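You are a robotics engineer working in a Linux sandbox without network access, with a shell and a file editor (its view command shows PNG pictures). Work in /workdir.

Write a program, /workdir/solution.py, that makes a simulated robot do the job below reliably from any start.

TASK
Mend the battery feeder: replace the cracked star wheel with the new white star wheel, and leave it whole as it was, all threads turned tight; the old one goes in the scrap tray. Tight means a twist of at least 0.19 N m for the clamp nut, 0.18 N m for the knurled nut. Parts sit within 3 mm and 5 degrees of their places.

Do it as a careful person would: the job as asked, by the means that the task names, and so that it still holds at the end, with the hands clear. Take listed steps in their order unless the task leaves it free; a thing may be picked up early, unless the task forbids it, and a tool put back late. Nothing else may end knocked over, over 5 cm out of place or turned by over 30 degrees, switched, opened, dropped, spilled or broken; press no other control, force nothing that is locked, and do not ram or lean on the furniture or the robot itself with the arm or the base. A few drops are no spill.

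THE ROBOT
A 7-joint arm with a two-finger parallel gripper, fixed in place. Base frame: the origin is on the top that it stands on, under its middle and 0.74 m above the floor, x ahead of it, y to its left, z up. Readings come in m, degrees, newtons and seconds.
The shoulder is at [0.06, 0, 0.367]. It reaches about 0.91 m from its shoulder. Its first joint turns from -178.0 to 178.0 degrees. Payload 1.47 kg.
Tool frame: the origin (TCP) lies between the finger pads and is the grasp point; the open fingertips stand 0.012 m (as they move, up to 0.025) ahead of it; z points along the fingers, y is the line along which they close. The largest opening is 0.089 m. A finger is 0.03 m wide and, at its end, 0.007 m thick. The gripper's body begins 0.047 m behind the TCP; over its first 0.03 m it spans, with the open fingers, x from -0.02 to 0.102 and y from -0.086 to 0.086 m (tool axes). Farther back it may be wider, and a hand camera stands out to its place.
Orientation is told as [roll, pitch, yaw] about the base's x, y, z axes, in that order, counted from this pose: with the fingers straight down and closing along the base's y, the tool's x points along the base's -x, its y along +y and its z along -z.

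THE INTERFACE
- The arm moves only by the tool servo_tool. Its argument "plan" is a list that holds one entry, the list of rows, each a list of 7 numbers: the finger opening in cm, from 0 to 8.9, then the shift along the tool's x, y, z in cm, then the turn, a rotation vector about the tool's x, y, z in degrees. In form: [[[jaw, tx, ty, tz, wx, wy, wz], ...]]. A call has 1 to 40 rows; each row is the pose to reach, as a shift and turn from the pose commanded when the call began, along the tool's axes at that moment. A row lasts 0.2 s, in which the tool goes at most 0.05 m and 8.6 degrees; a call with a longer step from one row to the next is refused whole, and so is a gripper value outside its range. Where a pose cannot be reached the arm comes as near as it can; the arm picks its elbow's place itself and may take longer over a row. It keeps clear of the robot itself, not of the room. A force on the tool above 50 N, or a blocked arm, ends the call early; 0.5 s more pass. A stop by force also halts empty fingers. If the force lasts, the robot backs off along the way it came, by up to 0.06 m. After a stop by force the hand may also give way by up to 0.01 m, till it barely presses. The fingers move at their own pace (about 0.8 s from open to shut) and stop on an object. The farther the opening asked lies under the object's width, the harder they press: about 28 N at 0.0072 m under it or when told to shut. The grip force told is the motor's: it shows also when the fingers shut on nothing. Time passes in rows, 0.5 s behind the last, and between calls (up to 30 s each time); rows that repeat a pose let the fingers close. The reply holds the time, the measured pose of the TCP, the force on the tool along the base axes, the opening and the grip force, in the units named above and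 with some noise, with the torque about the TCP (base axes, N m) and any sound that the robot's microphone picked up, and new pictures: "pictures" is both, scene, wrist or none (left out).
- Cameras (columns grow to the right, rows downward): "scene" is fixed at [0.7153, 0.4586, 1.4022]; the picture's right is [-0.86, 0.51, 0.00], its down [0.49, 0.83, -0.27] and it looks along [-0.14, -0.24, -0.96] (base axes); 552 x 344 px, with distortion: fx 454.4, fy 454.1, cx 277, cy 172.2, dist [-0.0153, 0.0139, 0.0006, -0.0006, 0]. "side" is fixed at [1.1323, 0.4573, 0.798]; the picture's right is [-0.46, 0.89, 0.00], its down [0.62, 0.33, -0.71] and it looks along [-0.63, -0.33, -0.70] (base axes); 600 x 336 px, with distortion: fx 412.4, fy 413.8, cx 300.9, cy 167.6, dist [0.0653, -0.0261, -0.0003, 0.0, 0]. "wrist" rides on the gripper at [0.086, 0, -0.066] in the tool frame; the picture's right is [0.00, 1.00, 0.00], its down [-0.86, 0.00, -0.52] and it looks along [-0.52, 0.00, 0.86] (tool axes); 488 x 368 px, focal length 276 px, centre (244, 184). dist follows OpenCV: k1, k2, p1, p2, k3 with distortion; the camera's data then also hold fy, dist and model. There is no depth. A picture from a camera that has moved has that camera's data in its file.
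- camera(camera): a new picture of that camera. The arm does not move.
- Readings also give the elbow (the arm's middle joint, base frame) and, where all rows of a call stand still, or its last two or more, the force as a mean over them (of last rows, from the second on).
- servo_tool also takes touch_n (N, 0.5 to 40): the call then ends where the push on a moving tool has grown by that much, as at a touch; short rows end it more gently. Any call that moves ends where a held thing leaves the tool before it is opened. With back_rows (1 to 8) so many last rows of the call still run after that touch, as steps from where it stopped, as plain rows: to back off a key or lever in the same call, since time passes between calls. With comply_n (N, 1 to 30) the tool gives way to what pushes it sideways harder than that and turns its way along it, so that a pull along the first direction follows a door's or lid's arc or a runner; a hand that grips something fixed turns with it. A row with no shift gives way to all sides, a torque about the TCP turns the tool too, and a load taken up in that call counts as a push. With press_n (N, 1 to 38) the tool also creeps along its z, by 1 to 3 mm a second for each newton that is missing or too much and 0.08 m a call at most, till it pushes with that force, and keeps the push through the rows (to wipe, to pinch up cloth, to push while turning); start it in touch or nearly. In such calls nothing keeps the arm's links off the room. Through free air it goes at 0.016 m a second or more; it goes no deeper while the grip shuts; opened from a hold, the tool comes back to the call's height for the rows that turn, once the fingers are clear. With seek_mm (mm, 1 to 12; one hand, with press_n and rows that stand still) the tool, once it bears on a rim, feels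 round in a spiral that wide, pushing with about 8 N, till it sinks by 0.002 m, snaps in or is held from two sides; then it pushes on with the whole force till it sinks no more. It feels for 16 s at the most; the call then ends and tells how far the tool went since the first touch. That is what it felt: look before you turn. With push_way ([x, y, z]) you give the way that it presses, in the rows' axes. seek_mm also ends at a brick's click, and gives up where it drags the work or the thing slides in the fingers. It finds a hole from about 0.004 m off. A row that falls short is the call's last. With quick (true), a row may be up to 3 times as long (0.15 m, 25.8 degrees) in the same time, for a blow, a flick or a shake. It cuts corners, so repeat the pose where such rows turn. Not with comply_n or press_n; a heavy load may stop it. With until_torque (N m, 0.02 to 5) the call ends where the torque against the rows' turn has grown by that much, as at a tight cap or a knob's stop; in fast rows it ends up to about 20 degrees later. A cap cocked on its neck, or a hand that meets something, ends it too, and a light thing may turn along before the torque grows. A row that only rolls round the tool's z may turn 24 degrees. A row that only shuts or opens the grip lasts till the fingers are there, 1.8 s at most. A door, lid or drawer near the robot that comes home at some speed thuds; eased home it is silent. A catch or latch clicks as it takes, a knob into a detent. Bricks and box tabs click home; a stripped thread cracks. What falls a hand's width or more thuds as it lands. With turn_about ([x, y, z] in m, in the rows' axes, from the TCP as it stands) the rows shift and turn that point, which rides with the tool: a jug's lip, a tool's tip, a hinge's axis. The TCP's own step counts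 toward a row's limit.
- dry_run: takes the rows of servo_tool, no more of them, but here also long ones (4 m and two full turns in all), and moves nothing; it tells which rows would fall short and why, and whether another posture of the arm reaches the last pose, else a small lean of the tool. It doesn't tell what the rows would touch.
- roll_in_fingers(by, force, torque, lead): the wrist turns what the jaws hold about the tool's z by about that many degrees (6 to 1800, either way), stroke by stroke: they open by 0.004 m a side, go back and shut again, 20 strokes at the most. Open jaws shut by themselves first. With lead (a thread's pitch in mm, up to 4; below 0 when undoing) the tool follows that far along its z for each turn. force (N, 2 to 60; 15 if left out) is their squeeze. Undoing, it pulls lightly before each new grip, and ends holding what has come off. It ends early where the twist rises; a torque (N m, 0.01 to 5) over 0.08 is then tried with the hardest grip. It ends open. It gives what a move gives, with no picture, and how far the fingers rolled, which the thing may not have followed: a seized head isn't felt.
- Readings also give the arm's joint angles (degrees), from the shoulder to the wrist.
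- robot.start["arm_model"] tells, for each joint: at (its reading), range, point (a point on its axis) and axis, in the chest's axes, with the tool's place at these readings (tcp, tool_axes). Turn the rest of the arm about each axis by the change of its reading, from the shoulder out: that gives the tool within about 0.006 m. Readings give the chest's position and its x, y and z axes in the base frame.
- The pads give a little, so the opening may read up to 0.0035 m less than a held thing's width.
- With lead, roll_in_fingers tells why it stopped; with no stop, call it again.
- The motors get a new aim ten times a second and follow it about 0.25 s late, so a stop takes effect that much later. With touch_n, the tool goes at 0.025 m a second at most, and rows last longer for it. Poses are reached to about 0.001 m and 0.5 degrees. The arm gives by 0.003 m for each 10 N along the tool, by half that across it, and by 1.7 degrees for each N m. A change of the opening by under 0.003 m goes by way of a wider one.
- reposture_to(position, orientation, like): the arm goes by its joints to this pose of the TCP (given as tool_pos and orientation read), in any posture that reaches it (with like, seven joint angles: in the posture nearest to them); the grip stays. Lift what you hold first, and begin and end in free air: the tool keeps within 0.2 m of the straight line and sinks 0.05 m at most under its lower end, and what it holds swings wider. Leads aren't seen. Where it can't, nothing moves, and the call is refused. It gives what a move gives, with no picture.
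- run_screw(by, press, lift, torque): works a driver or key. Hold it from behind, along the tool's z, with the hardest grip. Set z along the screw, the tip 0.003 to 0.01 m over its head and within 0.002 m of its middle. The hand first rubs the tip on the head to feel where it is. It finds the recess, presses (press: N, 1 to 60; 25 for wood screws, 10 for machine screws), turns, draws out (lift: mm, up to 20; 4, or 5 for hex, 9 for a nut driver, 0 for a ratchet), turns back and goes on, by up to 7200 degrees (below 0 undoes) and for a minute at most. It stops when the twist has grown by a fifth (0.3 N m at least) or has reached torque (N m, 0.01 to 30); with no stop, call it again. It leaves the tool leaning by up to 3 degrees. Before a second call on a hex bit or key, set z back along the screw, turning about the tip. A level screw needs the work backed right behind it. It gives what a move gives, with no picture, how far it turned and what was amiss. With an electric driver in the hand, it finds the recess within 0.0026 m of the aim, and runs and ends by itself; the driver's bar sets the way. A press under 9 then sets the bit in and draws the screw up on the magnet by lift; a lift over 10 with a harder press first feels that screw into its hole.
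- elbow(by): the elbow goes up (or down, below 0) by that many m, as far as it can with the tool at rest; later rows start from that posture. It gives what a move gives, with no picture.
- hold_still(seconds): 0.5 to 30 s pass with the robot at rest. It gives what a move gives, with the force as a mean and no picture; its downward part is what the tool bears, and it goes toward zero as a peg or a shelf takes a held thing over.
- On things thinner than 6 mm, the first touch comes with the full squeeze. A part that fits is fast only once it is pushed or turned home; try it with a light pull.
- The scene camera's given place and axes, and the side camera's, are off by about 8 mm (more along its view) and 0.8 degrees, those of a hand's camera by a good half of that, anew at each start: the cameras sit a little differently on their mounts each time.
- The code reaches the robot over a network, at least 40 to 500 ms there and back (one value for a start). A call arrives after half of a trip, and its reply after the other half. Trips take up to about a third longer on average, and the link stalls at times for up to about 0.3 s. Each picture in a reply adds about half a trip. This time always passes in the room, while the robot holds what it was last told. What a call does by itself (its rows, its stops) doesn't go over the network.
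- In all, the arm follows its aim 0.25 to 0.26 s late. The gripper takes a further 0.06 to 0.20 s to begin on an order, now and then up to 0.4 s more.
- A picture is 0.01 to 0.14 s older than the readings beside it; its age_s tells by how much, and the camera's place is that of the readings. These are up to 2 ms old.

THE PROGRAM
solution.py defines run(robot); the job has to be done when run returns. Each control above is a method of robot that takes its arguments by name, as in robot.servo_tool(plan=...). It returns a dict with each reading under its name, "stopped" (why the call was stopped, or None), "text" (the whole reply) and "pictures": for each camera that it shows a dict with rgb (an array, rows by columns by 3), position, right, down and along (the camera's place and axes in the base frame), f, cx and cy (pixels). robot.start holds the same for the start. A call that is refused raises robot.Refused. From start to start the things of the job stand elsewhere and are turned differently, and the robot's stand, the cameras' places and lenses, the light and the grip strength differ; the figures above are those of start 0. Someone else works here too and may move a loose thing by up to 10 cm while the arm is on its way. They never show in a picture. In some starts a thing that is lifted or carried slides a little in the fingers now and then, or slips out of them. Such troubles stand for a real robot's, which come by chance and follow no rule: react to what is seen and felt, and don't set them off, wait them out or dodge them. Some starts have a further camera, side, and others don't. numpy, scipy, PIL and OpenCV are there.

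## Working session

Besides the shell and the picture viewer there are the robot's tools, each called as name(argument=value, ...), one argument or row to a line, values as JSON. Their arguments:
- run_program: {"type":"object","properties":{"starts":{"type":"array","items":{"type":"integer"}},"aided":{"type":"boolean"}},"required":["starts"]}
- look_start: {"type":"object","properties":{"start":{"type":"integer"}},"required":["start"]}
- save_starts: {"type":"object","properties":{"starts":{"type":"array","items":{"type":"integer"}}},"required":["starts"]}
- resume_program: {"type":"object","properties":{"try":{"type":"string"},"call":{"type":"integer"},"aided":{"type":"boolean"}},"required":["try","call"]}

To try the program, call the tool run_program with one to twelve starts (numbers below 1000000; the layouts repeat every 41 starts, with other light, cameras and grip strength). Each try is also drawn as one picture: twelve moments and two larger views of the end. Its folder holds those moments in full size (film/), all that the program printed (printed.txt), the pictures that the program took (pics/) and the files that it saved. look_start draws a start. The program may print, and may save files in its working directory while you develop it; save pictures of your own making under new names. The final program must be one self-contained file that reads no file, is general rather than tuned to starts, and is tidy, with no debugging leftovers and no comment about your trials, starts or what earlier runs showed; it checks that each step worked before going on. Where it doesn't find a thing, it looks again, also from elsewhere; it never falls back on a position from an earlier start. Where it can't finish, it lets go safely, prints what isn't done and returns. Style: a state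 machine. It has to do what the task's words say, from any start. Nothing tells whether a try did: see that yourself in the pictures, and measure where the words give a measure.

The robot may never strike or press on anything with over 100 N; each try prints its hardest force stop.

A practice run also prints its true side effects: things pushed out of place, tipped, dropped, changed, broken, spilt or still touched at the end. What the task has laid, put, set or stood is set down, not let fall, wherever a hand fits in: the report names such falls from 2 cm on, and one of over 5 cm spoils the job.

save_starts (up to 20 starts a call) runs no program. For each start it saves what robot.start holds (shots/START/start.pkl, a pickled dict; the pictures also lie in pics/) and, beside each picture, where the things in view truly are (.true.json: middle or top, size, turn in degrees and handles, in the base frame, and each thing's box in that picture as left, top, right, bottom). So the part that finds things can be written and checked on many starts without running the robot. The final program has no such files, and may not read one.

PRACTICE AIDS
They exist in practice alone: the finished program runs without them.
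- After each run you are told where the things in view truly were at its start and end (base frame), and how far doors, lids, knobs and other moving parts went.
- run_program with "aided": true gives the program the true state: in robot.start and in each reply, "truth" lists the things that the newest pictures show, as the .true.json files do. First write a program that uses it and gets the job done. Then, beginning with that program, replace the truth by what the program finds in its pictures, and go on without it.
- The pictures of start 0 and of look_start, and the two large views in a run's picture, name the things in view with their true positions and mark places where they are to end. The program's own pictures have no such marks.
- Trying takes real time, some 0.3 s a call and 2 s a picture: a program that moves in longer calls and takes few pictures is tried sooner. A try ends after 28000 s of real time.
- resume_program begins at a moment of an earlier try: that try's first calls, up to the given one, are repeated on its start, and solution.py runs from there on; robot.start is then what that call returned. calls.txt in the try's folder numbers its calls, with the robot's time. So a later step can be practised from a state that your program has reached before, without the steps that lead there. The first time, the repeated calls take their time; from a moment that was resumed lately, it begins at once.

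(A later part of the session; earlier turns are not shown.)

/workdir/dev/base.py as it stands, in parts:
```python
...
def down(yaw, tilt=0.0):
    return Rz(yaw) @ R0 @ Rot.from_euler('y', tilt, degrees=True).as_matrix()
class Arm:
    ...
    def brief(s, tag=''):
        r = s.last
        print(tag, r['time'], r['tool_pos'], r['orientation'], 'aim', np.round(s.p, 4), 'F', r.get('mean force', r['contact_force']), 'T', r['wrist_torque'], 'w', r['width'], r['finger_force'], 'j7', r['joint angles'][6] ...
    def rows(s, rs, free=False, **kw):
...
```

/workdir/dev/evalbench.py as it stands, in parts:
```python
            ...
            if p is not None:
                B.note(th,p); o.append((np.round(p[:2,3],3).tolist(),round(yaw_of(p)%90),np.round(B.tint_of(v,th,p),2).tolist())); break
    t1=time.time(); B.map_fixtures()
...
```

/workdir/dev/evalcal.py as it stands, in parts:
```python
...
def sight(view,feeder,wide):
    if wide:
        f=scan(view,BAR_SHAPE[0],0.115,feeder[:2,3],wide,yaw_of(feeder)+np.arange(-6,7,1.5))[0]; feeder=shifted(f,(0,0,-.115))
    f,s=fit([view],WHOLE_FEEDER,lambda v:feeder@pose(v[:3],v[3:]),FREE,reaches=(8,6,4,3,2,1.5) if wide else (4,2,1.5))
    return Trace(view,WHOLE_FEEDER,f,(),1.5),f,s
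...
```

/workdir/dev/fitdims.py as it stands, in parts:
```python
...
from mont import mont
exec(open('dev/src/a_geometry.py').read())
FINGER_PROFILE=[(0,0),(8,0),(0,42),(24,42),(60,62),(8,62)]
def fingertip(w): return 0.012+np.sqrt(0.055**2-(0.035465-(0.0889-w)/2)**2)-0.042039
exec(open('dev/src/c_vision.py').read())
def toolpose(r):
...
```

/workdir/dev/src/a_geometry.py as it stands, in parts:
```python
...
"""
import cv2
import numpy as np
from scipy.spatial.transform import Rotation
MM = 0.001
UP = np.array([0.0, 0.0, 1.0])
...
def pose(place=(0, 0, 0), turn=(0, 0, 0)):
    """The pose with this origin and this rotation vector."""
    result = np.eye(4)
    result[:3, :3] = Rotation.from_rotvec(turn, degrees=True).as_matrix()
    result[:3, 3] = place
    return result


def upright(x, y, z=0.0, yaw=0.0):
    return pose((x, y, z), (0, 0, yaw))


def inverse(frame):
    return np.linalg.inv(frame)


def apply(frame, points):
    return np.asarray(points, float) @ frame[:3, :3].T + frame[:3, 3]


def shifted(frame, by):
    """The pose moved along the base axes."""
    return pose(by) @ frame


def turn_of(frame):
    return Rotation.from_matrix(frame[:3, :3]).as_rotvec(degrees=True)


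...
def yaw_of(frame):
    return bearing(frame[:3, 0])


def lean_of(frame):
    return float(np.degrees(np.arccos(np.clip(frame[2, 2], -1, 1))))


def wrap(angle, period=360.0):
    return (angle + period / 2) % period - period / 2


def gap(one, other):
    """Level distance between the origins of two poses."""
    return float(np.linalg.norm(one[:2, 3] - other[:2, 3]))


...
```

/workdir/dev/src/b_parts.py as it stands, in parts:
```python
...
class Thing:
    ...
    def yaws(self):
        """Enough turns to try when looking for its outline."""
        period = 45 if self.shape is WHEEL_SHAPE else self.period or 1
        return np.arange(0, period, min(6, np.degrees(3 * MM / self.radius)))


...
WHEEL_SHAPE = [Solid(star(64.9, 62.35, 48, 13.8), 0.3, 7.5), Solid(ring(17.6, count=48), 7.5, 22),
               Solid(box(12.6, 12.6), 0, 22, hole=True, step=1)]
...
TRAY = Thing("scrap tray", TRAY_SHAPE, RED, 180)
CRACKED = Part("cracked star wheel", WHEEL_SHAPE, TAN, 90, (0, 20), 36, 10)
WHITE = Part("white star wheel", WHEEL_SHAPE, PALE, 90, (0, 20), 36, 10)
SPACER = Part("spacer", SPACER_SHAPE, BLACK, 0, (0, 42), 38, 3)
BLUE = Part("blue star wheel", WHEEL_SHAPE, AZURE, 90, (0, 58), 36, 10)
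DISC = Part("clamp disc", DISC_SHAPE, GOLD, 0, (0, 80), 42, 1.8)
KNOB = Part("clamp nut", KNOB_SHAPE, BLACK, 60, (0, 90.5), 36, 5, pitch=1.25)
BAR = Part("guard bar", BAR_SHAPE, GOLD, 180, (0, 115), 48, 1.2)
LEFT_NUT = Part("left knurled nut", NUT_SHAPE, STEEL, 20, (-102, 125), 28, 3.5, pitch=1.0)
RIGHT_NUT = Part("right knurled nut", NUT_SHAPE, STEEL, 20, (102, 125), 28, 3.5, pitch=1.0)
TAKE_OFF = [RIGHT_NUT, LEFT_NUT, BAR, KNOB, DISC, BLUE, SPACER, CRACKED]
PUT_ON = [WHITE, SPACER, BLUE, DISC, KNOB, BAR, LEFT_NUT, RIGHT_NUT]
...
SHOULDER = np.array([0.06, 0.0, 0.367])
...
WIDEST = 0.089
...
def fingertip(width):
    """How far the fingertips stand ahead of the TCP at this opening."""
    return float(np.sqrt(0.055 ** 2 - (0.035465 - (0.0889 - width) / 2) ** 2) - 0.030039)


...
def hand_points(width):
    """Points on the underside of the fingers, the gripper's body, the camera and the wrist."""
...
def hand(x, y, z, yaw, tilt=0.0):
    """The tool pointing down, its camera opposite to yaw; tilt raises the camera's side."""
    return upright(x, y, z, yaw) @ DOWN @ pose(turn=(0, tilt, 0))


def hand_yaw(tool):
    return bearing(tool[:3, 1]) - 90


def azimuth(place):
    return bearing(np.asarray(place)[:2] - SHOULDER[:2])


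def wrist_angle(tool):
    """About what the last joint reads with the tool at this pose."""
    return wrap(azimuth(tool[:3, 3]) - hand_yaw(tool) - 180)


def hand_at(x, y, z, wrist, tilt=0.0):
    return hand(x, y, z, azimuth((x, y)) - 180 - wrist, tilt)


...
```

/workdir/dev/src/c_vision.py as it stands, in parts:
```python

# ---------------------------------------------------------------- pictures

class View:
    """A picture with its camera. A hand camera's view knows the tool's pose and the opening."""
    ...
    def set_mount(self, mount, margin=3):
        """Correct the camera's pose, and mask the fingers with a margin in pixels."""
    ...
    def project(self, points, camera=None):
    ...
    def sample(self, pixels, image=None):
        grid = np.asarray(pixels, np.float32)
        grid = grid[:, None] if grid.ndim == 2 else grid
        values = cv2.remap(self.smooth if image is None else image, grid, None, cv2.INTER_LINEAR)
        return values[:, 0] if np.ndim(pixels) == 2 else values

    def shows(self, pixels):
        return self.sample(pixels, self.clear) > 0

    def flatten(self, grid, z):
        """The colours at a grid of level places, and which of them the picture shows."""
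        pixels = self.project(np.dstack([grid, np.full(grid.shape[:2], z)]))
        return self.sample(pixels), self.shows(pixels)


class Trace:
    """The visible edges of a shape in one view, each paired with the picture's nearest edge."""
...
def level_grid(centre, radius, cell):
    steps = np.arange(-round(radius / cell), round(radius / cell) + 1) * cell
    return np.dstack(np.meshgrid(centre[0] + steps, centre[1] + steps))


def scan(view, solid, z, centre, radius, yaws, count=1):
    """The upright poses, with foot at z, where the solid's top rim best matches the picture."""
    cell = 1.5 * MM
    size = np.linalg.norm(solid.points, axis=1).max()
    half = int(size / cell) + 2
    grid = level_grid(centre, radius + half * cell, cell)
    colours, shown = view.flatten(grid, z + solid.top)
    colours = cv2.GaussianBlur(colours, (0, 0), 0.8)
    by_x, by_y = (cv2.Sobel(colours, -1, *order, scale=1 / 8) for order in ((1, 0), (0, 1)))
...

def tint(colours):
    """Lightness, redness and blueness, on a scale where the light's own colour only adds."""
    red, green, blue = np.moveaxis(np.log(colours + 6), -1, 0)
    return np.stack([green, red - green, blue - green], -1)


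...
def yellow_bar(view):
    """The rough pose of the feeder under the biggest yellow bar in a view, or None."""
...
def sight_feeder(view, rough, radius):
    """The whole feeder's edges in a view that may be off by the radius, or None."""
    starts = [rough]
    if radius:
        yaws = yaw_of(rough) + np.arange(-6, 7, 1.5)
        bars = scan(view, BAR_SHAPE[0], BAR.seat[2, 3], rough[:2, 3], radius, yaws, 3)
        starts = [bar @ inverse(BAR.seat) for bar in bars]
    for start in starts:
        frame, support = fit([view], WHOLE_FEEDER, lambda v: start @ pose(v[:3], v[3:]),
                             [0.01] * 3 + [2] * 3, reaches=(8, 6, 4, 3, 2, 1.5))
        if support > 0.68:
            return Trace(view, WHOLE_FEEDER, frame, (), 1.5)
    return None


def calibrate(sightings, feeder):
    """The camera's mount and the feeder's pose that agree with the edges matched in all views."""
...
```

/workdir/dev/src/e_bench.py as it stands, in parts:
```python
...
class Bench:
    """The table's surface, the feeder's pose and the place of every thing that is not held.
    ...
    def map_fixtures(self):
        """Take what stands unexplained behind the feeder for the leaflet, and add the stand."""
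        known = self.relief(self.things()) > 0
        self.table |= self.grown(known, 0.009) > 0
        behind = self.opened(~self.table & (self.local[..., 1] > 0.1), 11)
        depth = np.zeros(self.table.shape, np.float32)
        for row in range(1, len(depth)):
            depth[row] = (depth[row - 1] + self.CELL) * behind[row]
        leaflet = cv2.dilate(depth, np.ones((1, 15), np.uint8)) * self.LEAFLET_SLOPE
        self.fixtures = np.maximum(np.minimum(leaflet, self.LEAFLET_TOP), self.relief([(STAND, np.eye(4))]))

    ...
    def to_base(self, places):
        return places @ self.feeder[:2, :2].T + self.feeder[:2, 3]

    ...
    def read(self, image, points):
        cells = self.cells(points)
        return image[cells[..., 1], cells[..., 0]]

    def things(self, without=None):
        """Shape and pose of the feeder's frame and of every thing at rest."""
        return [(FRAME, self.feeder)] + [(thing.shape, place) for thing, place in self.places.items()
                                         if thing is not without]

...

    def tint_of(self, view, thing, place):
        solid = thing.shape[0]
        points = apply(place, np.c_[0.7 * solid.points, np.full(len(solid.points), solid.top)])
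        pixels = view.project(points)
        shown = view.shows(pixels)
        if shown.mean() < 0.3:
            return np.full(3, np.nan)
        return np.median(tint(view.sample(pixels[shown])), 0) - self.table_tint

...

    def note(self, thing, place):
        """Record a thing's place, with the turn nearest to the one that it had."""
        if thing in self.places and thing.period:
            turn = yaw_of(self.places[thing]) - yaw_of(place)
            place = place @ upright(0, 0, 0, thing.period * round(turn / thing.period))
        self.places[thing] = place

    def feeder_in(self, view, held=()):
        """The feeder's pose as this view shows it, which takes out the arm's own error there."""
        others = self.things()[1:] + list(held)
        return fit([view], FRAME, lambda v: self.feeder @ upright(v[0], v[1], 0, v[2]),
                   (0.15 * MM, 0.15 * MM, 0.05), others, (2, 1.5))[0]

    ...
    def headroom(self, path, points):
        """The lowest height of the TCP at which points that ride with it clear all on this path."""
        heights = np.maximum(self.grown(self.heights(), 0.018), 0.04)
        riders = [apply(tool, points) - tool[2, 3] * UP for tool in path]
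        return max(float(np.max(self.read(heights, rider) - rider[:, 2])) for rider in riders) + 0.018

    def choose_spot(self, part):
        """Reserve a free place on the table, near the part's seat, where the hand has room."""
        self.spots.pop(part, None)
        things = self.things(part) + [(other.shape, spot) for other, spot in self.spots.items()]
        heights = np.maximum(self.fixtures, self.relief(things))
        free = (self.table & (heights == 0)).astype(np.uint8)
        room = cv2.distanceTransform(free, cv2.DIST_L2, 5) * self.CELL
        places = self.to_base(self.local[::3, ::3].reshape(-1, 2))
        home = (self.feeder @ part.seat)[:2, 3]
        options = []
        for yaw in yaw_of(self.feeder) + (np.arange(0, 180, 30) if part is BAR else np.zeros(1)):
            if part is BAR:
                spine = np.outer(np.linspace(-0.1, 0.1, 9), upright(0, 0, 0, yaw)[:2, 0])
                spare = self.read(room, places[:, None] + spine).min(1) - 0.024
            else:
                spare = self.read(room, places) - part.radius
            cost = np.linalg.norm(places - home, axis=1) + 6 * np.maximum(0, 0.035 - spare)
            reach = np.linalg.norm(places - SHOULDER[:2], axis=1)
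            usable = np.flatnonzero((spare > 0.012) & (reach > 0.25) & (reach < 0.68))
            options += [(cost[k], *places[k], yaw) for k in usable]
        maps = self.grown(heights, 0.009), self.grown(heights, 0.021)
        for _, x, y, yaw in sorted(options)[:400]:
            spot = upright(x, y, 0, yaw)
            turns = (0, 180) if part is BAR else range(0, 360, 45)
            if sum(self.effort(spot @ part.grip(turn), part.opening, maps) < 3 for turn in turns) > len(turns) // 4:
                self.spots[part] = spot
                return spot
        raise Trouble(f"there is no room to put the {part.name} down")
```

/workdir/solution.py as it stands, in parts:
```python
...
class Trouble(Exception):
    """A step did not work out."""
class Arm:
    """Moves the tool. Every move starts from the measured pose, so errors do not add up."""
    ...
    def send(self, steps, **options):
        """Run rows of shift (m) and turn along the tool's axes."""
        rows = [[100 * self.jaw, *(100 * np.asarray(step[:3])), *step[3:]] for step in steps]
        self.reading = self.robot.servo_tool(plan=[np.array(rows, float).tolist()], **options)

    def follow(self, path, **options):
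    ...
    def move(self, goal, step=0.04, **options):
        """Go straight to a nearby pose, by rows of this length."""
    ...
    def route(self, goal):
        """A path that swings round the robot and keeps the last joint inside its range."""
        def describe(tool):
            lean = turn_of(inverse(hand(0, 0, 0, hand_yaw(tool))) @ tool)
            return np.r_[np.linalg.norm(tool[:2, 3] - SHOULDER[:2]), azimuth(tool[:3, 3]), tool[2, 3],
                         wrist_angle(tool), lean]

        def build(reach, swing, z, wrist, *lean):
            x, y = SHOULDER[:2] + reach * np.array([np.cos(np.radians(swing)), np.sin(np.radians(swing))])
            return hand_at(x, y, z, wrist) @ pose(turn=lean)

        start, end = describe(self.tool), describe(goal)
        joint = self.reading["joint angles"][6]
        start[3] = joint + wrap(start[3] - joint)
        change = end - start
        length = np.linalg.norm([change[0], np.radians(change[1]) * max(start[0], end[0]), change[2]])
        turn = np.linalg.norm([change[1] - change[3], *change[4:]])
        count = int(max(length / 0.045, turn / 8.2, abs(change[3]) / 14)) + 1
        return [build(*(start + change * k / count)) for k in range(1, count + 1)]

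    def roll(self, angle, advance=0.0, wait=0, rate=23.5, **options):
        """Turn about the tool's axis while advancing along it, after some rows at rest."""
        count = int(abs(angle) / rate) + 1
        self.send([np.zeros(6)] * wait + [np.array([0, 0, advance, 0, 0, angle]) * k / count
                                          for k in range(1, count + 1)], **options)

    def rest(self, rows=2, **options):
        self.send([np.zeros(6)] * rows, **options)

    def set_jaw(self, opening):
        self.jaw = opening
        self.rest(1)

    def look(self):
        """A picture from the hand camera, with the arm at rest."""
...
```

View /workdir/v/m.png

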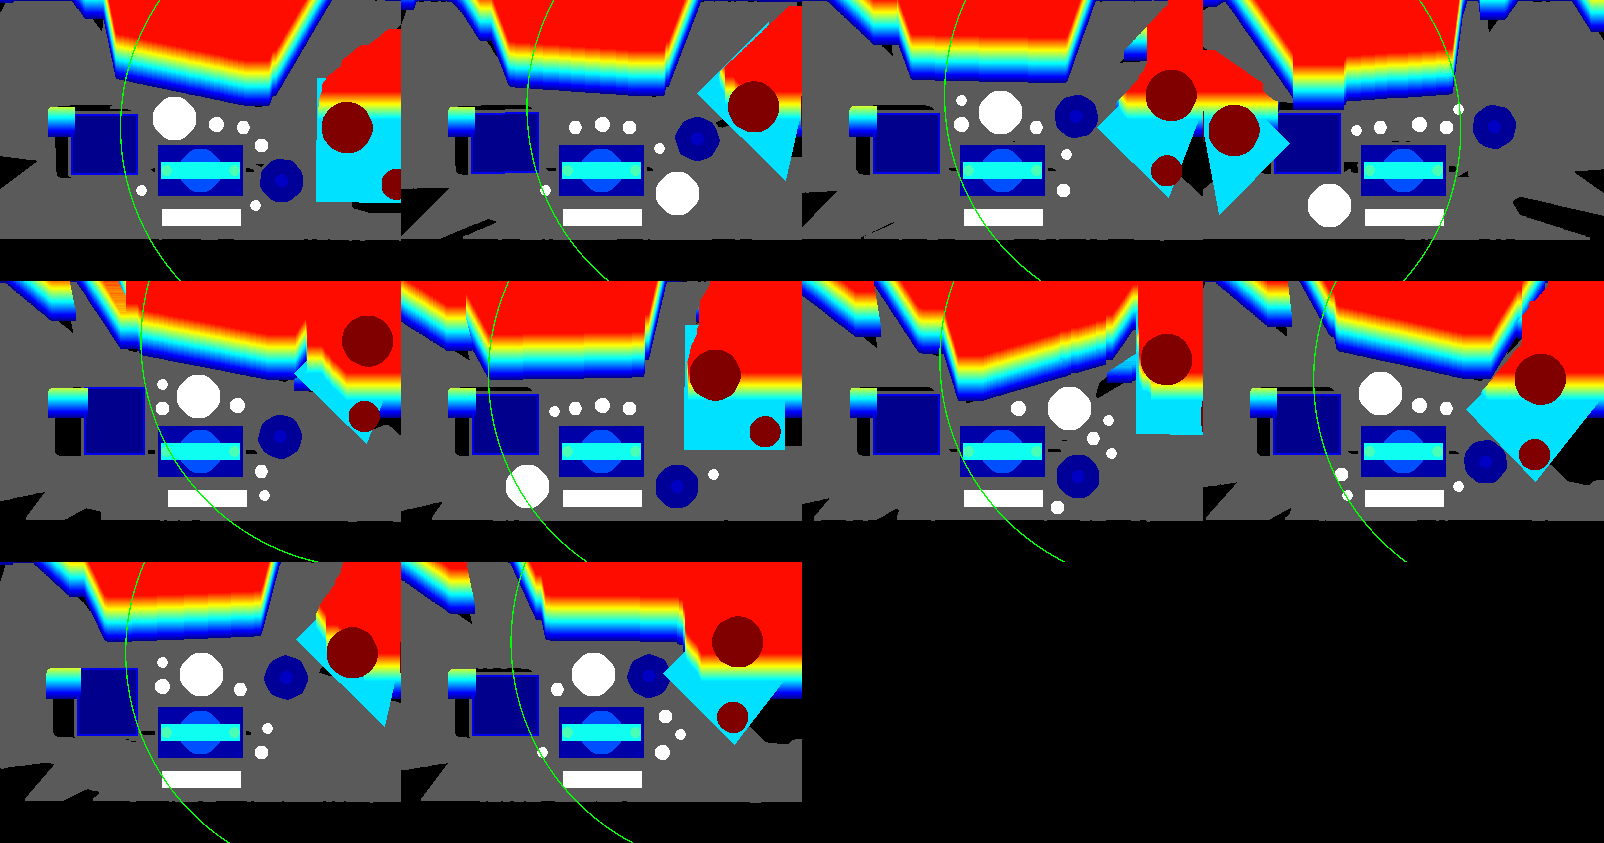

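```bash
cd /workdir; python3 - <<'E'
p='dev/src/c_vision.py'; s=open(p).read()
a=s.index('def scan('); b=s.index('def tint(')
s=s[:a]+'''def scan(view, solid, z, centre, radius, yaws, count, coloured):
    """The upright poses, with foot at z, where the solid's top best matches the picture.

    Edges along its rim count, and so does its colour, which coloured tells for each pixel.
    """
    size = np.linalg.norm(solid.points, axis=1).max()
    cell = max(1.5 * MM, size / 36)
    half = int(size / cell) + 2
    grid = level_grid(centre, radius + half * cell, cell)
    colours, shown = view.flatten(grid, z + solid.top)
    colours = cv2.GaussianBlur(colours, (0, 0), 0.8)
    by_x, by_y = (cv2.Sobel(colours, -1, *order, scale=1 / 8) for order in ((1, 0), (0, 1)))
    xx, yy, xy = (by_x * by_x).sum(2), (by_y * by_y).sum(2), (by_x * by_y).sum(2)
    shown = cv2.erode(shown.astype(np.uint8), np.ones((5, 5), np.uint8))
    gain = shown / (xx + yy + (0.025 * (np.linalg.norm(colours, axis=2) + 60)) ** 2)
    fields = np.dstack([(xx - yy) * gain, 2 * xy * gain, shown * (coloured(colours) - 0.5)]).astype(np.float32)
    scores = []
    for yaw in yaws:
        rim = solid.points @ upright(0, 0, 0, yaw)[:2, :2].T / cell
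        double = 2 * (np.arctan2(solid.normals[:, 1], solid.normals[:, 0]) + np.radians(yaw))
        kernel = np.zeros((2 * half + 1, 2 * half + 1, 3), np.float32)
        for layer, scale, weights in ((0, 1, np.cos(double)), (1, 1, np.sin(double)), (2, 0.75, 1.0)):
            columns, rows = np.round(scale * rim).astype(int).T + half
            np.add.at(kernel, (rows, columns, layer), weights / len(rim))
        scores.append(cv2.matchTemplate(fields, kernel, cv2.TM_CCORR))
    best, turns = np.max(scores, 0), np.argmax(scores, 0)
    found = []
    while len(found) < count and best.max() > 0.2:
        row, column = np.unravel_index(best.argmax(), best.shape)
        found.append(upright(*grid[row + half, column + half], z, yaws[turns[row, column]]))
        cv2.circle(best, (int(column), int(row)), 3, -1, -1)
    return found


'''+s[b:]
s=s.replace("rough[:2, 3], radius, yaws, 3)","rough[:2, 3], radius, yaws, 4, yellow)")
open(p,'w').write(s)
p='dev/src/b_parts.py'; s=open(p).read()
s=s.replace("min(6, np.degrees(3 * MM / self.radius))","np.clip(np.degrees(3 * MM / self.radius), 2.5, 6)")
open(p,'w').write(s)
p='dev/src/e_bench.py'; s=open(p).read()
s=s.replace('''        depth = np.zeros(self.table.shape, np.float32)
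''','''        _, labels, stats, _ = cv2.connectedComponentsWithStats(behind.astype(np.uint8))
        behind &= stats[labels, cv2.CC_STAT_AREA] * self.CELL ** 2 > 0.025
        depth = np.zeros(self.table.shape, np.float32)
''')
a=s.index('    def tint_of('); b=s.index('    def note(')
s=s[:a]+'''    def coloured(self, thing, colours):
        seen = tint(colours) - self.table_tint
        return ((seen > thing.colour[:, 0]) & (seen < thing.colour[:, 1])).all(-1)

    def has_colour(self, view, thing, place):
        solid = thing.shape[0]
        pixels = view.project(apply(place, np.c_[0.75 * solid.points, np.full(len(solid.points), solid.top)]))
        shown = view.shows(pixels)
        return shown.mean() > 0.3 and self.coloured(thing, view.sample(pixels[shown])).mean() > 0.5

    def spot(self, view, thing, centre, radius, z=0.0):
        """The pose of a thing that stands upright at this height near the centre, or None."""
        others = self.things(thing)
        taken = [place for other, place in self.places.items()
                 if other is not thing and other is not TRAY and abs(place[2, 3] - z) < 5 * MM]
        best, least = None, 0.5
        for start in scan(view, thing.shape[0], z, centre, radius, thing.yaws(), 6,
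                          lambda colours: self.coloured(thing, colours)):
            if any(gap(start, place) < 0.012 for place in taken) or not self.has_colour(view, thing, start):
                continue
            place, support = fit([view], thing.shape, lambda v: start @ upright(v[0], v[1], 0, v[2]),
                                 (0.003, 0.003, 6), others)
            if support > least:
                best, least = place, support
            if least > 0.75:
                break
        if best is None or thing.shape is not WHEEL_SHAPE:
            return best
        return max((best, best @ upright(0, 0, 0, 45)),
                   key=lambda place: Trace(view, WHEEL_SHAPE[2:], place, (), 2).support(place))

    def seated(self, view, part):
        """The part's pose if the view shows it on its seat, else None."""
        seat, others = self.feeder @ part.seat, self.things(part)
        starts = [seat @ upright(0, 0, 0, yaw) for yaw in (part.yaws()[::2] if part.pitch else [0])]
        place, support = max((fit([view], part.shape, lambda v: start @ upright(*v),
                                  (0.4 * MM, 0.4 * MM, 2 * MM, 4), others) for start in starts),
                             key=lambda result: result[1])
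        there = support > 0.45 and np.linalg.norm(place[:3, 3] - seat[:3, 3]) < 2.2 * MM
        return place if there else None

    def held(self, view, part, in_hand):
        """The part's pose in the tool's frame as the view shows it, or None."""
        pad = fingertip(part.span) - 5 * MM

        def measure(guess, spread):
            def place_of(v):
                return view.tool @ pose(v[:3] + (0, 0, pad), (v[3], v[4], 0)) @ pose((0, 0, -pad)) \\
                    @ guess @ upright(0, 0, 0, v[5])
            place, support = fit([view], part.shape, place_of, spread)
            return inverse(view.tool) @ place, support

        loose = (3 * MM, 0.7 * MM, 3 * MM, 0.7, 6, 6)
        spins = part.yaws()[::2] if part.pitch else [0]
        best, support = max((measure(in_hand @ upright(0, 0, 0, spin), loose) for spin in spins),
                            key=lambda result: result[1])
        steady, firm = measure(in_hand @ upright(0, 0, 0, yaw_of(inverse(in_hand) @ best)),
                               (1.5 * MM, 0.5 * MM, 0.2 * MM, 0.2, 0.3, 3))
        if firm > max(0.5, support - 0.04):
            return steady
        if support < 0.65:
            for x, z, tilt in product((0, -5 * MM, 5 * MM), (0, 4 * MM, 8 * MM), (0, -12, 12, -25, 25)):
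                guess = pose((x, 0, z + pad), (0, tilt, 0)) @ pose((0, 0, -pad)) @ in_hand
                best, support = max((best, support), measure(guess, loose), key=lambda result: result[1])
                if support > 0.75:
                    break
        return best if support > 0.55 else None

'''+s[b:]
open(p,'w').write(s)
p='dev/src/a_geometry.py'; s=open(p).read()
s=s.replace('import cv2\n','from collections import Counter\nfrom enum import Enum, auto\nfrom itertools import product\n\nimport cv2\n')
open(p,'w').write(s)
E
cat > dev/src/f_job.py <<'E'


# ---------------------------------------------------------------- the job

class State(Enum):
    SURVEY = auto()
    CHOOSE = auto()
    SEARCH = auto()
    UNSCREW = auto()
    PICK_UP = auto()
    PUT_DOWN = auto()
    FIT = auto()
    SCREW_ON = auto()
    TIGHTEN = auto()
    INSPECT = auto()
    RECOVER = auto()
    GIVE_UP = auto()
    DONE = auto()


class Job:
    """One method for each state; each returns the next state or raises Trouble."""
    STROKE = 150        # the last joint swings this far either way while turning a nut
    TIGHT = 0.29        # N m, with a margin over what the job asks
    MOST_TROUBLES = 8   # with any one part

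    def __init__(self, robot):
        self.robot, self.arm = robot, Arm(robot)
        self.bench = None
        self.part = None
        self.in_hand = None
        self.lost = set()
        self.scrapped = False
        self.troubles = Counter()

    def run(self):
        state = State.SURVEY
        while state is not State.DONE:
            try:
                state = getattr(self, state.name.lower())()
            except (Trouble, self.robot.Refused) as trouble:
                print(f"{state.name.lower()}: {trouble}")
                self.troubles[self.part] += 1
                if state is State.GIVE_UP:
                    return
                state = State.RECOVER if self.troubles[self.part] <= self.MOST_TROUBLES else State.GIVE_UP

    # ------------------------------------------------------------ moving

    def check(self):
        """Make sure that the last move ran to its end and that a held part is still there."""
        if self.in_hand is not None and not self.holding():
            raise Trouble(f"the {self.part.name} has left the fingers")
        if self.arm.stopped:
            raise Trouble(f"the arm was stopped: {self.arm.stopped}")

    def holding(self):
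        return self.arm.width > 5 * MM and self.arm.reading["finger_force"] > 5

    def rise(self, by, step=0.04):
        self.arm.move(shifted(self.arm.tool, by * UP), step)
        self.check()

    def travel(self, goal, opening=None):
        """Go up, across and down to a pose, clear of all that stands on the table."""
        arm = self.arm
        points = hand_points(max(arm.width, opening or 0))
        if self.in_hand is not None:
            rim = self.part.shape[0].points
            points = np.vstack([points, apply(self.in_hand, np.c_[rim, np.zeros(len(rim))]), self.in_hand[:3, 3]])
        height = self.bench.headroom([arm.tool] + arm.route(goal), points)
        if arm.tool[2, 3] < height - 4 * MM:
            self.rise(height - arm.tool[2, 3])
        if opening is not None:
            arm.jaw = opening
        drop = max(0.0, height - goal[2, 3])
        arm.follow(arm.route(shifted(goal, drop * UP)))
        self.check()
        if drop > 2 * MM:
            arm.move(goal, 0.025)
            self.check()

    def settle(self, goal):
        """Take out what is left of the arm's error at this pose."""
        for _ in range(3):
            error = inverse(self.arm.tool) @ goal
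            if np.linalg.norm(error[:3, 3]) < 0.45 * MM and np.linalg.norm(turn_of(error)) < 0.5:
                return
            self.arm.move(goal)
            self.check()

    def reach_down(self, goal):
        """Bring the open fingers down round a part, feeling for anything in the way."""
        self.arm.move(shifted(goal, 0.026 * UP), 0.02)
        self.check()
        self.arm.move(shifted(goal, 0.004 * UP), 0.005, touch_n=6)
        self.check()
        self.settle(goal)

    def foot(self):
        """The height of the held part's foot."""
        return (self.arm.tool @ self.in_hand)[2, 3]

    def feel_down(self, z, force):
        """Lower the held part till it touches something or its foot is at z."""
        self.arm.move(shifted(self.arm.tool, (z - self.foot()) * UP), 0.003, touch_n=force)
        if not self.holding():
            self.check()

    def easiest(self, places, in_hand, maps, wrist=None):
        """Of these poses of the part, the one that suits the hand best, and its effort."""
        def effort(place):
            tool = place @ inverse(in_hand)
            turn = wrist_angle(tool) - (wrist_angle(self.arm.tool) if wrist is None else wrist)
            return self.bench.effort(tool, self.part.opening, maps) + abs(turn) / (400 if wrist is None else 10)
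        return min(((place, effort(place)) for place in places), key=lambda option: option[1])

    # ------------------------------------------------------------ gripping

    def close_on(self, place):
        """Shut the fingers on the part at this pose."""
        part = self.part
        self.arm.set_jaw(0.0)
        if abs(self.arm.width - part.span) > 4 * MM or not self.holding():
            self.arm.set_jaw(part.opening)
            raise Trouble(f"the fingers did not get the {part.name}")
        self.in_hand = inverse(self.arm.tool) @ place
        self.in_hand[1, 3] = 0.0

    def let_go(self):
        self.bench.places[self.part] = self.arm.tool @ self.in_hand
        self.in_hand = None
        self.arm.set_jaw(self.part.opening)

    def look_at_held(self):
        """Measure how the part lies in the fingers. Returns the view, or None if it cannot tell."""
        view = self.arm.look()
        self.check()
        seen = self.bench.held(view, self.part, self.in_hand)
        if seen is None:
            return None
        self.in_hand = seen
        return view

    def destinations(self, kind):
        """The poses that the part may be given on its seat, in the tray or on the table."""
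        part, bench = self.part, self.bench
        if kind == "seat":
            place, step = bench.feeder @ part.seat, 10 if part.pitch or not part.period else part.period
        elif kind == "tray":
            place, step = shifted(bench.places[TRAY], 4 * MM * UP), 15
        else:
            place, step = bench.spots.get(part), 180 if part is BAR else 15
            if place is None:
                place = bench.choose_spot(part)
        return [place @ upright(0, 0, 0, yaw) for yaw in range(0, 360, step)]

    def plan_grip(self):
        """The grip that serves both where the part is and where it goes."""
        part, bench = self.part, self.bench
        place, maps = bench.places[part], bench.maps(part)
        tilts = (8,) if part is BAR else (0, 12, 22, 32)
        yaws = range(0, 360, 180 if part is BAR else 15)
        for self.target in dict.fromkeys((self.target, "table")):
            places, options = self.destinations(self.target), []
            for tilt, yaw in product(tilts, yaws):
                if tilt and part.pitch and self.target == "seat":
                    continue
                grip = part.grip(yaw, tilt)
                effort = self.easiest([place], inverse(grip), maps)[1] + tilt / 12
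                options.append((effort, tilt, yaw))
            best, least = None, np.inf
            for effort, tilt, yaw in sorted(options):
                if effort < least:
                    effort += self.easiest(places, inverse(part.grip(yaw, tilt)), maps)[1]
                    best, least = min((best, least), (part.grip(yaw, tilt), effort), key=lambda option: option[1])
            if best is not None:
                return best
        raise Trouble(f"the hand has no room to grip the {part.name}")

    # ------------------------------------------------------------ looking

    def rough_feeder(self):
        """The feeder's rough pose, from any camera; the arm moves aside if it hides the bar."""
        arm = self.arm
        pictures = self.robot.start["pictures"]
        names = sorted(pictures, key=lambda name: name == "wrist")
        for swing in (None, 0, 50, -50, 90, -90):
            if swing is not None:
                x, y = apply(upright(*SHOULDER[:2], 0, swing), (0.4, 0, 0))[:2]
                arm.follow(arm.route(hand_at(x, y, 0.42, 120)))
                self.check()
                pictures = {name: self.robot.camera(camera=name)["pictures"][name] for name in names}
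            for name in names:
                feeder = yellow_bar(View(pictures[name]))
                if feeder is not None:
                    return feeder
        raise Trouble("the feeder is not to be seen")

    def circle(self, centre, z, aside):
        """Views of a place from four sides; aside sets the hand off so that it shifts as it turns."""
        arm, views = self.arm, []
        across = upright(0, 0, 0, azimuth(centre))[:2, 1]
        for wrist in sorted((-135, -45, 45, 135), reverse=arm.reading["joint angles"][6] > 0):
            x, y = centre - np.sign(wrist) * aside * across
            goal = hand_at(x, y, z, wrist)
            if views:
                arm.roll(wrist - wrist_angle(arm.tool))
            if not views or gap(goal, arm.tool) > 0.01:
                arm.follow(arm.route(goal))
            self.check()
            views.append(arm.look())
        return views

    def vantages(self, centre):
        """Poses from which the hand camera overlooks a place, the handiest first."""
        maps, poses = self.bench.maps(), []
        for wrist, z in product((-150, -90, -30, 30, 90, 150), (0.24, 0.33)):
            place = centre + 0.07 * hand_at(*centre, z, wrist)[:2, 0] - SHOULDER[:2]
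            reach = np.linalg.norm(place)
            tool = hand_at(*(SHOULDER[:2] + place * np.clip(reach, 0.25, 0.62) / reach), z, wrist)
            sight = apply(inverse(tool), (*centre, 0)) - (0.086, 0, -0.066)
            off = np.hypot(np.degrees(np.arctan2(-sight[0], sight[2])) - 25,
                           np.degrees(np.arctan2(sight[1], np.hypot(sight[0], sight[2]))))
            if self.bench.effort(tool, WIDEST, maps) < 2 and all(wrist != other[1] for other in poses):
                poses.append((off + abs(wrist - wrist_angle(self.arm.tool)) / 15, wrist, tool))
        return [tool for _, _, tool in sorted(poses, key=lambda option: option[0])]

    def find(self, thing):
        """Look for a thing round its last place, from several sides, then all over the table."""
        bench = self.bench
        last = bench.places.get(thing, bench.feeder)[:2, 3]
        around = [bench.to_base(np.array(place)) for place in ((0.25, 0), (-0.25, 0), (0, -0.1), (0, 0.15))]
        for centre, looks in [(last, 3)] + [(place, 2) for place in around]:
            for tool in self.vantages(centre)[:looks]:
                self.travel(tool, WIDEST)
                place = bench.spot(self.arm.look(), thing, centre, 0.25)
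                if place is not None:
                    bench.note(thing, place)
                    return
        raise Trouble(f"the {thing.name} is not to be seen")

    # ------------------------------------------------------------ states

    def survey(self):
        """Find the feeder, calibrate the hand camera on it and map the table."""
        arm = self.arm
        self.rise(max(0.0, 0.34 - arm.tool[2, 3]))
        rough = self.rough_feeder()
        high = self.circle(rough[:2, 3], 0.33, 0.07)
        sightings = [trace for trace in (sight_feeder(view, rough, 0.06) for view in high) if trace]
        if len(sightings) < 2:
            raise Trouble("the hand camera does not make the feeder out")
        arm.mount, feeder, _ = calibrate(sightings, rough)
        arm.move(hand_at(*feeder[:2, 3], 0.33, wrist_angle(arm.tool)))
        views = high + self.circle(feeder[:2, 3], 0.2, 0.0)
        for view in views:
            view.set_mount(arm.mount)
        sightings = [trace for trace in (sight_feeder(view, feeder, 0) for view in views) if trace]
        arm.mount, feeder, miss = calibrate(sightings, feeder)
        if len(sightings) < 6 or miss > 0.7:
            raise Trouble("the views of the feeder do not agree")
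        for view in views:
            view.set_mount(arm.mount)
        bench = Bench(feeder, high)
        for thing in (TRAY, WHITE):
            seen = (bench.spot(view, thing, feeder[:2, 3], 0.45) for view in high)
            place = next((place for place in seen if place is not None), None)
            if place is None:
                self.lost.add(thing)
            else:
                bench.note(thing, place)
        bench.map_fixtures()
        for part in (BAR, BLUE, DISC, KNOB, SPACER, RIGHT_NUT, LEFT_NUT):
            bench.choose_spot(part)
        self.bench = bench
        return State.CHOOSE

    def choose(self):
        """Pick the next step from where the parts are."""
        bench = self.bench
        if self.lost:
            return State.SEARCH
        if not self.scrapped:
            self.part = next(part for part in TAKE_OFF if part in bench.fitted or part is CRACKED)
            self.target = "tray" if self.part is CRACKED else "table"
            if self.part is CRACKED:
                self.find(TRAY)
            return State.UNSCREW if self.part.pitch else State.PICK_UP
        self.part = next((part for part in PUT_ON if part not in bench.fitted), None)
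        self.target = "seat"
        return State.INSPECT if self.part is None else State.PICK_UP

    def search(self):
        thing = next(iter(self.lost))
        self.find(thing)
        self.lost.remove(thing)
        return State.CHOOSE

    def unscrew(self):
        """Turn a nut off its stud, stroke by stroke, till a light pull lifts it."""
        part, arm, bench = self.part, self.arm, self.bench
        seat = bench.feeder @ part.seat
        z = (seat @ part.grip(0))[2, 3]
        self.travel(hand_at(*seat[:2, 3], z + 0.05, self.STROKE), part.opening)
        view = arm.look()
        place = bench.seated(view, part)
        if place is None:
            raise Trouble(f"the {part.name} is not on its seat")
        seat = bench.feeder_in(view) @ part.seat
        self.reach_down(hand_at(*seat[:2, 3], z, self.STROKE))
        in_hand = inverse(arm.tool) @ seat
        in_hand[:2, 3] = 0.0
        swing = 2 * self.STROKE
        for stroke in range(14):
            arm.jaw = 0.0
            arm.roll(-swing, -part.pitch * swing / 360, wait=1)
            self.check()
            if abs(arm.width - part.span) > 4 * MM:
                raise Trouble(f"the fingers did not get the {part.name}")
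            if stroke >= 4 and not self.resists_pull():
                self.in_hand = in_hand
                bench.fitted.remove(part)
                del bench.places[part]
                self.rise(0.012, 0.006)
                return State.PUT_DOWN
            arm.jaw = part.span + 10 * MM
            arm.roll(swing, wait=1)
            self.check()
        raise Trouble(f"the {part.name} does not come off")

    def resists_pull(self, slack=0.0):
        """Pull lightly on the gripped nut; if its thread holds it, go back."""
        arm, pull = self.arm, 4.4 * MM
        arm.send([(0, 0, -pull - slack, 0, 0, 0)] * 4)
        holds = arm.reading.get("mean force", arm.reading["contact_force"])[2] < -3
        if holds:
            arm.send([(0, 0, pull, 0, 0, 0)])
        return holds

    def pick_up(self):
        """Look at the part from right above it, grip it and lift it clear."""
        part, arm, bench = self.part, self.arm, self.bench
        for _ in range(4):
            grip, before = self.plan_grip(), bench.places[part]
            self.travel(shifted(before @ grip, 0.06 * UP), part.opening)
            view = arm.look()
            if part in bench.fitted:
                place = bench.seated(view, part)
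            else:
                place = bench.spot(view, part, before[:2, 3], 0.13, before[2, 3])
            if place is None:
                self.lost.add(part)
                raise Trouble(f"the {part.name} is not where it was")
            if part in bench.fitted:
                place = upright(*place[:2, 3], part.seat[2, 3], yaw_of(place))
            bench.note(part, place)
            place = bench.places[part]
            if part.pitch or not part.period:
                grip = upright(0, 0, 0, yaw_of(before) - yaw_of(place)) @ grip
            if gap(place, before) < 8 * MM and abs(wrap(hand_yaw(place @ grip) - hand_yaw(arm.tool))) < 8:
                break
        else:
            raise Trouble(f"the {part.name} does not stay put")
        self.reach_down(place @ grip)
        self.close_on(place)
        del bench.places[part]
        if part in bench.fitted:
            bench.fitted.remove(part)
            self.rise(part.stud_top - self.foot() + 4 * MM, 0.008)
        else:
            self.rise(0.02, 0.01)
        return State.FIT if self.target == "seat" else State.PUT_DOWN

    def put_down(self):
        """Set the held part down, in the tray or at its spot on the table."""
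        part, arm, bench = self.part, self.arm, self.bench
        place, effort = self.easiest(self.destinations(self.target), self.in_hand, bench.maps())
        if not np.isfinite(effort):
            self.target = "table"
            bench.choose_spot(part)
            raise Trouble(f"the hand has no room to set the {part.name} down")
        self.travel(shifted(place @ inverse(self.in_hand), 0.045 * UP))
        yaw = hand_yaw(arm.tool)
        self.look_at_held()
        place = place @ upright(0, 0, 0, yaw - hand_yaw(place @ inverse(self.in_hand)))
        arm.move(shifted(place @ inverse(self.in_hand), 0.038 * UP))
        self.check()
        self.feel_down(place[2, 3] - 6 * MM, 3.5)
        if self.foot() > place[2, 3] + 5 * MM:
            self.rise(0.03, 0.01)
            bench.block(place, part.radius)
            self.target = "table"
            bench.choose_spot(part)
            raise Trouble(f"something is in the way of the {part.name}")
        self.let_go()
        bench.places[part] = upright(*bench.places[part][:2, 3], place[2, 3], yaw_of(bench.places[part]))
        self.rise(0.06, 0.02)
        seen = bench.spot(arm.look(), part, place[:2, 3], 0.03, place[2, 3])
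        if seen is None:
            self.lost.add(part)
            raise Trouble(f"the {part.name} is not where it was set down")
        bench.note(part, seen)
        self.scrapped |= self.target == "tray"
        return State.CHOOSE

    def fit(self):
        """Line the held part up over its stud and lower it."""
        part, arm, bench = self.part, self.arm, self.bench
        places = self.destinations("seat")
        seat, effort = self.easiest(places, self.in_hand, bench.maps(), -self.STROKE if part.pitch else None)
        lift = (part.stud_top - seat[2, 3]) * UP
        self.travel(shifted(seat @ inverse(self.in_hand), lift + 0.012 * UP))
        view = self.look_at_held()
        if view is None or not self.fit_to_use():
            self.target = "table"
            return State.PUT_DOWN
        seat = bench.feeder_in(view, [(part.shape, view.tool @ self.in_hand)]) @ inverse(bench.feeder) @ seat
        if part.pitch or not part.period:
            seat = seat @ upright(0, 0, 0, hand_yaw(arm.tool) - hand_yaw(seat @ inverse(self.in_hand)))
        home = seat @ inverse(self.in_hand)
        arm.move(shifted(home, lift + 7 * MM * UP), 0.004)
        self.check()
        self.settle(shifted(home, lift + 3 * MM * UP))
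        self.stud = seat[:2, 3]
        if part.pitch:
            self.feel_down(seat[2, 3], 4)
            return State.SCREW_ON
        self.feel_down(seat[2, 3] - 4 * MM, 9)
        for _ in range(3):
            if self.foot() < seat[2, 3] + 1.5 * MM:
                break
            arm.rest(3, press_n=8, seek_mm=3, push_way=(-arm.tool[2, :3]).tolist())
            self.feel_down(seat[2, 3] - 4 * MM, 9)
        if self.foot() > seat[2, 3] + 1.5 * MM:
            raise Trouble(f"the {part.name} does not go on")
        self.let_go()
        return self.confirm_seated()

    def fit_to_use(self):
        """Whether the held part lies well enough in the fingers to be fitted as it is."""
        lean = 180 - lean_of(self.in_hand)
        if self.part.pitch:
            return lean < 2.5 and np.linalg.norm(self.in_hand[:2, 3]) < 2.5 * MM
        return True

    def confirm_seated(self):
        part, bench = self.part, self.bench
        bench.places[part] = bench.feeder @ part.seat
        self.rise(0.06, 0.02)
        if bench.seated(self.arm.look(), part) is None:
            self.lost.add(part)
            raise Trouble(f"the {part.name} does not show on its seat")
        bench.fitted.add(part)
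        return State.CHOOSE

    def screw_on(self):
        """Start the nut on its thread, try that by a pull, and run it down."""
        part, arm = self.part, self.arm
        swing, press = 2 * self.STROKE, 2 * MM
        lead = part.pitch * swing / 360
        arm.send([(0, 0, press, 0, 0, 0)])
        arm.roll(swing, lead, rate=8.2, until_torque=0.12, turn_about=self.in_hand[:3, 3].tolist())
        self.check()
        if not self.resists_pull(press):
            raise Trouble(f"the {part.name} has not caught its thread")
        depth = arm.tool[2, 3] - self.foot()
        self.let_go()
        self.settle(hand(*self.stud, arm.tool[2, 3], hand_yaw(arm.tool)))
        for _ in range(12):
            arm.jaw = part.span + 10 * MM
            arm.roll(-self.STROKE - arm.reading["joint angles"][6], wait=1)
            self.check()
            arm.jaw = 0.0
            arm.roll(swing, lead, wait=1, until_torque=0.1)
            if arm.stopped and arm.tool[2, 3] - depth < part.seat[2, 3] + 2 * MM:
                return State.TIGHTEN
        raise Trouble(f"the {part.name} does not come down to its seat")

    def tighten(self):
        """Turn on in small steps till the twist, read at rest, stays high enough."""
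        part, arm = self.part, self.arm
        for _ in range(3):
            arm.set_jaw(part.span + 10 * MM)
            arm.roll(-30 - arm.reading["joint angles"][6])
            idle = self.twist(3)
            arm.set_jaw(0.0)
            twist = 0.0
            while arm.reading["joint angles"][6] < 90:
                arm.roll(7 if twist < 0.07 else 3)
                twist = arm.reading["wrist_torque"][2] - idle
                if twist > self.TIGHT - 0.02 and self.twist(3) - idle > self.TIGHT:
                    arm.set_jaw(part.opening)
                    return self.confirm_seated()
        raise Trouble(f"the {part.name} does not come tight")

    def twist(self, readings):
        total = 0.0
        for _ in range(readings):
            self.arm.rest(1)
            total += self.arm.reading["wrist_torque"][2]
        return total / readings

    def inspect(self):
        self.rise(0.1)
        print("done")
        return State.DONE

    def recover(self):
        """Get the hand clear and go on from what it holds."""
        if self.in_hand is not None and not self.holding():
            self.bench.places[self.part] = self.arm.tool @ self.in_hand
            self.in_hand = None
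            self.lost.add(self.part)
        return State.GIVE_UP

    def give_up(self):
        print("giving up")
        for name in self.robot.start["pictures"]:
            self.robot.camera(camera=name)
        return State.DONE


def run(robot):
    Job(robot).run()
E
python3 - <<'E'
p='/workdir/dev/src/e_bench.py'; s=open(p).read()
s=s.replace('''    def choose_spot(self, part):''','''    def block(self, place, radius):
        """Keep clear of a place where something unknown was felt."""
        self.table &= np.linalg.norm(self.to_base(self.local) - place[:2, 3], axis=2) > min(radius, 0.07)

    def choose_spot(self, part):''')
open(p,'w').write(s)
E
cat > dev/src/z_debug.py <<'E'


# ---- development recorder
import pickle as _pickle, traceback as _tb, builtins as _b
_T = open('trace.txt', 'w')
_N = [0, 0.0]
def _t(*a):
    _b.print(f'[{_N[0]} {_N[1]:.0f}s]', *a, file=_T); _T.flush()
def print(*a):
    _t('PRINT', *a); _b.print(f'[{_N[0]}]', *a)
def _fmt(P):
    return None if P is None else f"{np.round(P[:3,3]*1000,1).tolist()} y{yaw_of(P):.1f} l{lean_of(P):.1f}"
class _Recorder:
    def __init__(s, robot):
        s._r = robot; s.start = robot.start; s.Refused = robot.Refused; s._f = open('log.pkl', 'wb'); s._put('start', {}, robot.start)
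    def _put(s, name, kw, r):
        r = dict(r); _N[1] = r.get('time', _N[1])
        r['pictures'] = {k: {**p, 'rgb': cv2.imencode('.png', np.asarray(p['rgb']))[1]} for k, p in (r.get('pictures') or {}).items()}
        _pickle.dump((name, kw, r), s._f); s._f.flush()
        if r.get('stopped'): _t('  stop:', r['stopped'][:60], r['tool_pos'], r['contact_force'], r['wrist_torque'][2])
    def __getattr__(s, name):
        f = getattr(s._r, name)
        def call(**kw):
            r = f(**kw); _N[0] += 1; s._put(name, kw, r); return r
        return call
def _wrap(cls, name, show):
    f = getattr(cls, name)
    def g(self, *a, **k):
        r = f(self, *a, **k); _t('  ' + name, show(self, a, r)); return r
    setattr(cls, name, g)
_last = [0]
_fit = fit
def fit(*a, **k):
    r = _fit(*a, **k); _last[0] = max(_last[0], r[1]); return r
def _sup():
    s = _last[0]; _last[0] = 0; return f'sup {s:.2f}'
_wrap(Bench, 'spot', lambda s, a, r: f"{a[1].name} {_fmt(r)} {_sup()}")
_wrap(Bench, 'seated', lambda s, a, r: f"{a[1].name} {_fmt(None if r is None else inverse(s.feeder @ a[1].seat) @ r)} {_sup()}")
_wrap(Bench, 'held', lambda s, a, r: f"{a[1].name} {_fmt(None if r is None else inverse(a[2]) @ r)} in hand {_fmt(r)} {_sup()}")
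_wrap(Bench, 'feeder_in', lambda s, a, r: f"{_fmt(inverse(s.feeder) @ r)} {_sup()}")
_wrap(Job, 'feel_down', lambda s, a, r: f"foot {s.foot()*1000:.1f} aim {a[0]*1000:.1f} F {s.arm.reading['contact_force']}")
_wrap(Job, 'twist', lambda s, a, r: f"{r:.3f} j7 {s.arm.reading['joint angles'][6]} w {s.arm.width}")
_wrap(Job, 'resists_pull', lambda s, a, r: f"{r}")
def _state(name):
    f = getattr(Job, name)
    def g(self):
        if name != 'choose': _t(name.upper(), self.part.name if self.part else '', getattr(self, 'target', ''))
        try: _pickle.dump(self, open(f'job_{_N[0]}.pkl', 'wb')) if False else None
        except Exception: pass
        return f(self)
    setattr(Job, name, g)
for _s in State:
    if _s is not State.DONE: _state(_s.name.lower())
_run = run
def run(robot):
    try: _run(_Recorder(robot))
    except Exception:
        _t(_tb.format_exc()); raise
E
cat > dev/build.sh <<'E'
cd /workdir; cat dev/src/[a-g]_*.py dev/src/z_debug.py > solution.py; python3 -m pyflakes solution.py 2>/dev/null; python3 -c "import ast;ast.parse(open('solution.py').read())"
E
sh dev/build.sh
sed -i 's/,np.round(B.tint_of(v,th,p),2).tolist())/)/' dev/evalbench.py; sed -i 's/yaw_of(feeder)+np.arange(-6,7,1.5))/yaw_of(feeder)+np.arange(-6,7,1.5),1,yellow)/' dev/evalcal.py; python3 dev/evalbench.py
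```

```text
013_start0 [True, True, True, True] 0 [([0.788, 0.054], 0), ([0.256, 0.16], 89)] 7.7 0.3
013_start3 [True, True, True, True] 0 [([0.649, -0.441], 45), ([0.247, -0.052], 18)] 6.7 0.3
013_start4 [True, True, True, True] 0 [([0.521, 0.662], 45), ([0.218, 0.245], 56)] 8.7 0.4
013_start5 [True, True, True, True] 0 [([0.188, -0.184], 44), ([0.617, -0.547], 78)] 7.5 0.5
013_start9 [True, True, True, True] -1 [([0.454, 0.728], 44), ([0.049, 0.389], 74)] 8.5 0.5
013_start11 [True, True, True, True] 0 [([0.689, 0.153], 0), ([0.174, 0.335], 89)] 8.9 1.1
013_start14 [True, True, True, True] 0 [([0.838, 0.203], 0), ([0.323, 0.353], 1)] 8.7 1.4
013_start18 [True, True, True, True] 1 [([0.452, 0.595], 46), ([-0.003, 0.291], 50)] 6.1 0.5
013_start26 [True, True, True, True] 0 [([0.684, -0.404], 45), ([0.252, -0.091], 70)] 7.8 0.6
013_start35 [True, True, True, True] 0 [([0.416, 0.628], 45), ([0.175, 0.261], 69)] 6.5 0.7
```

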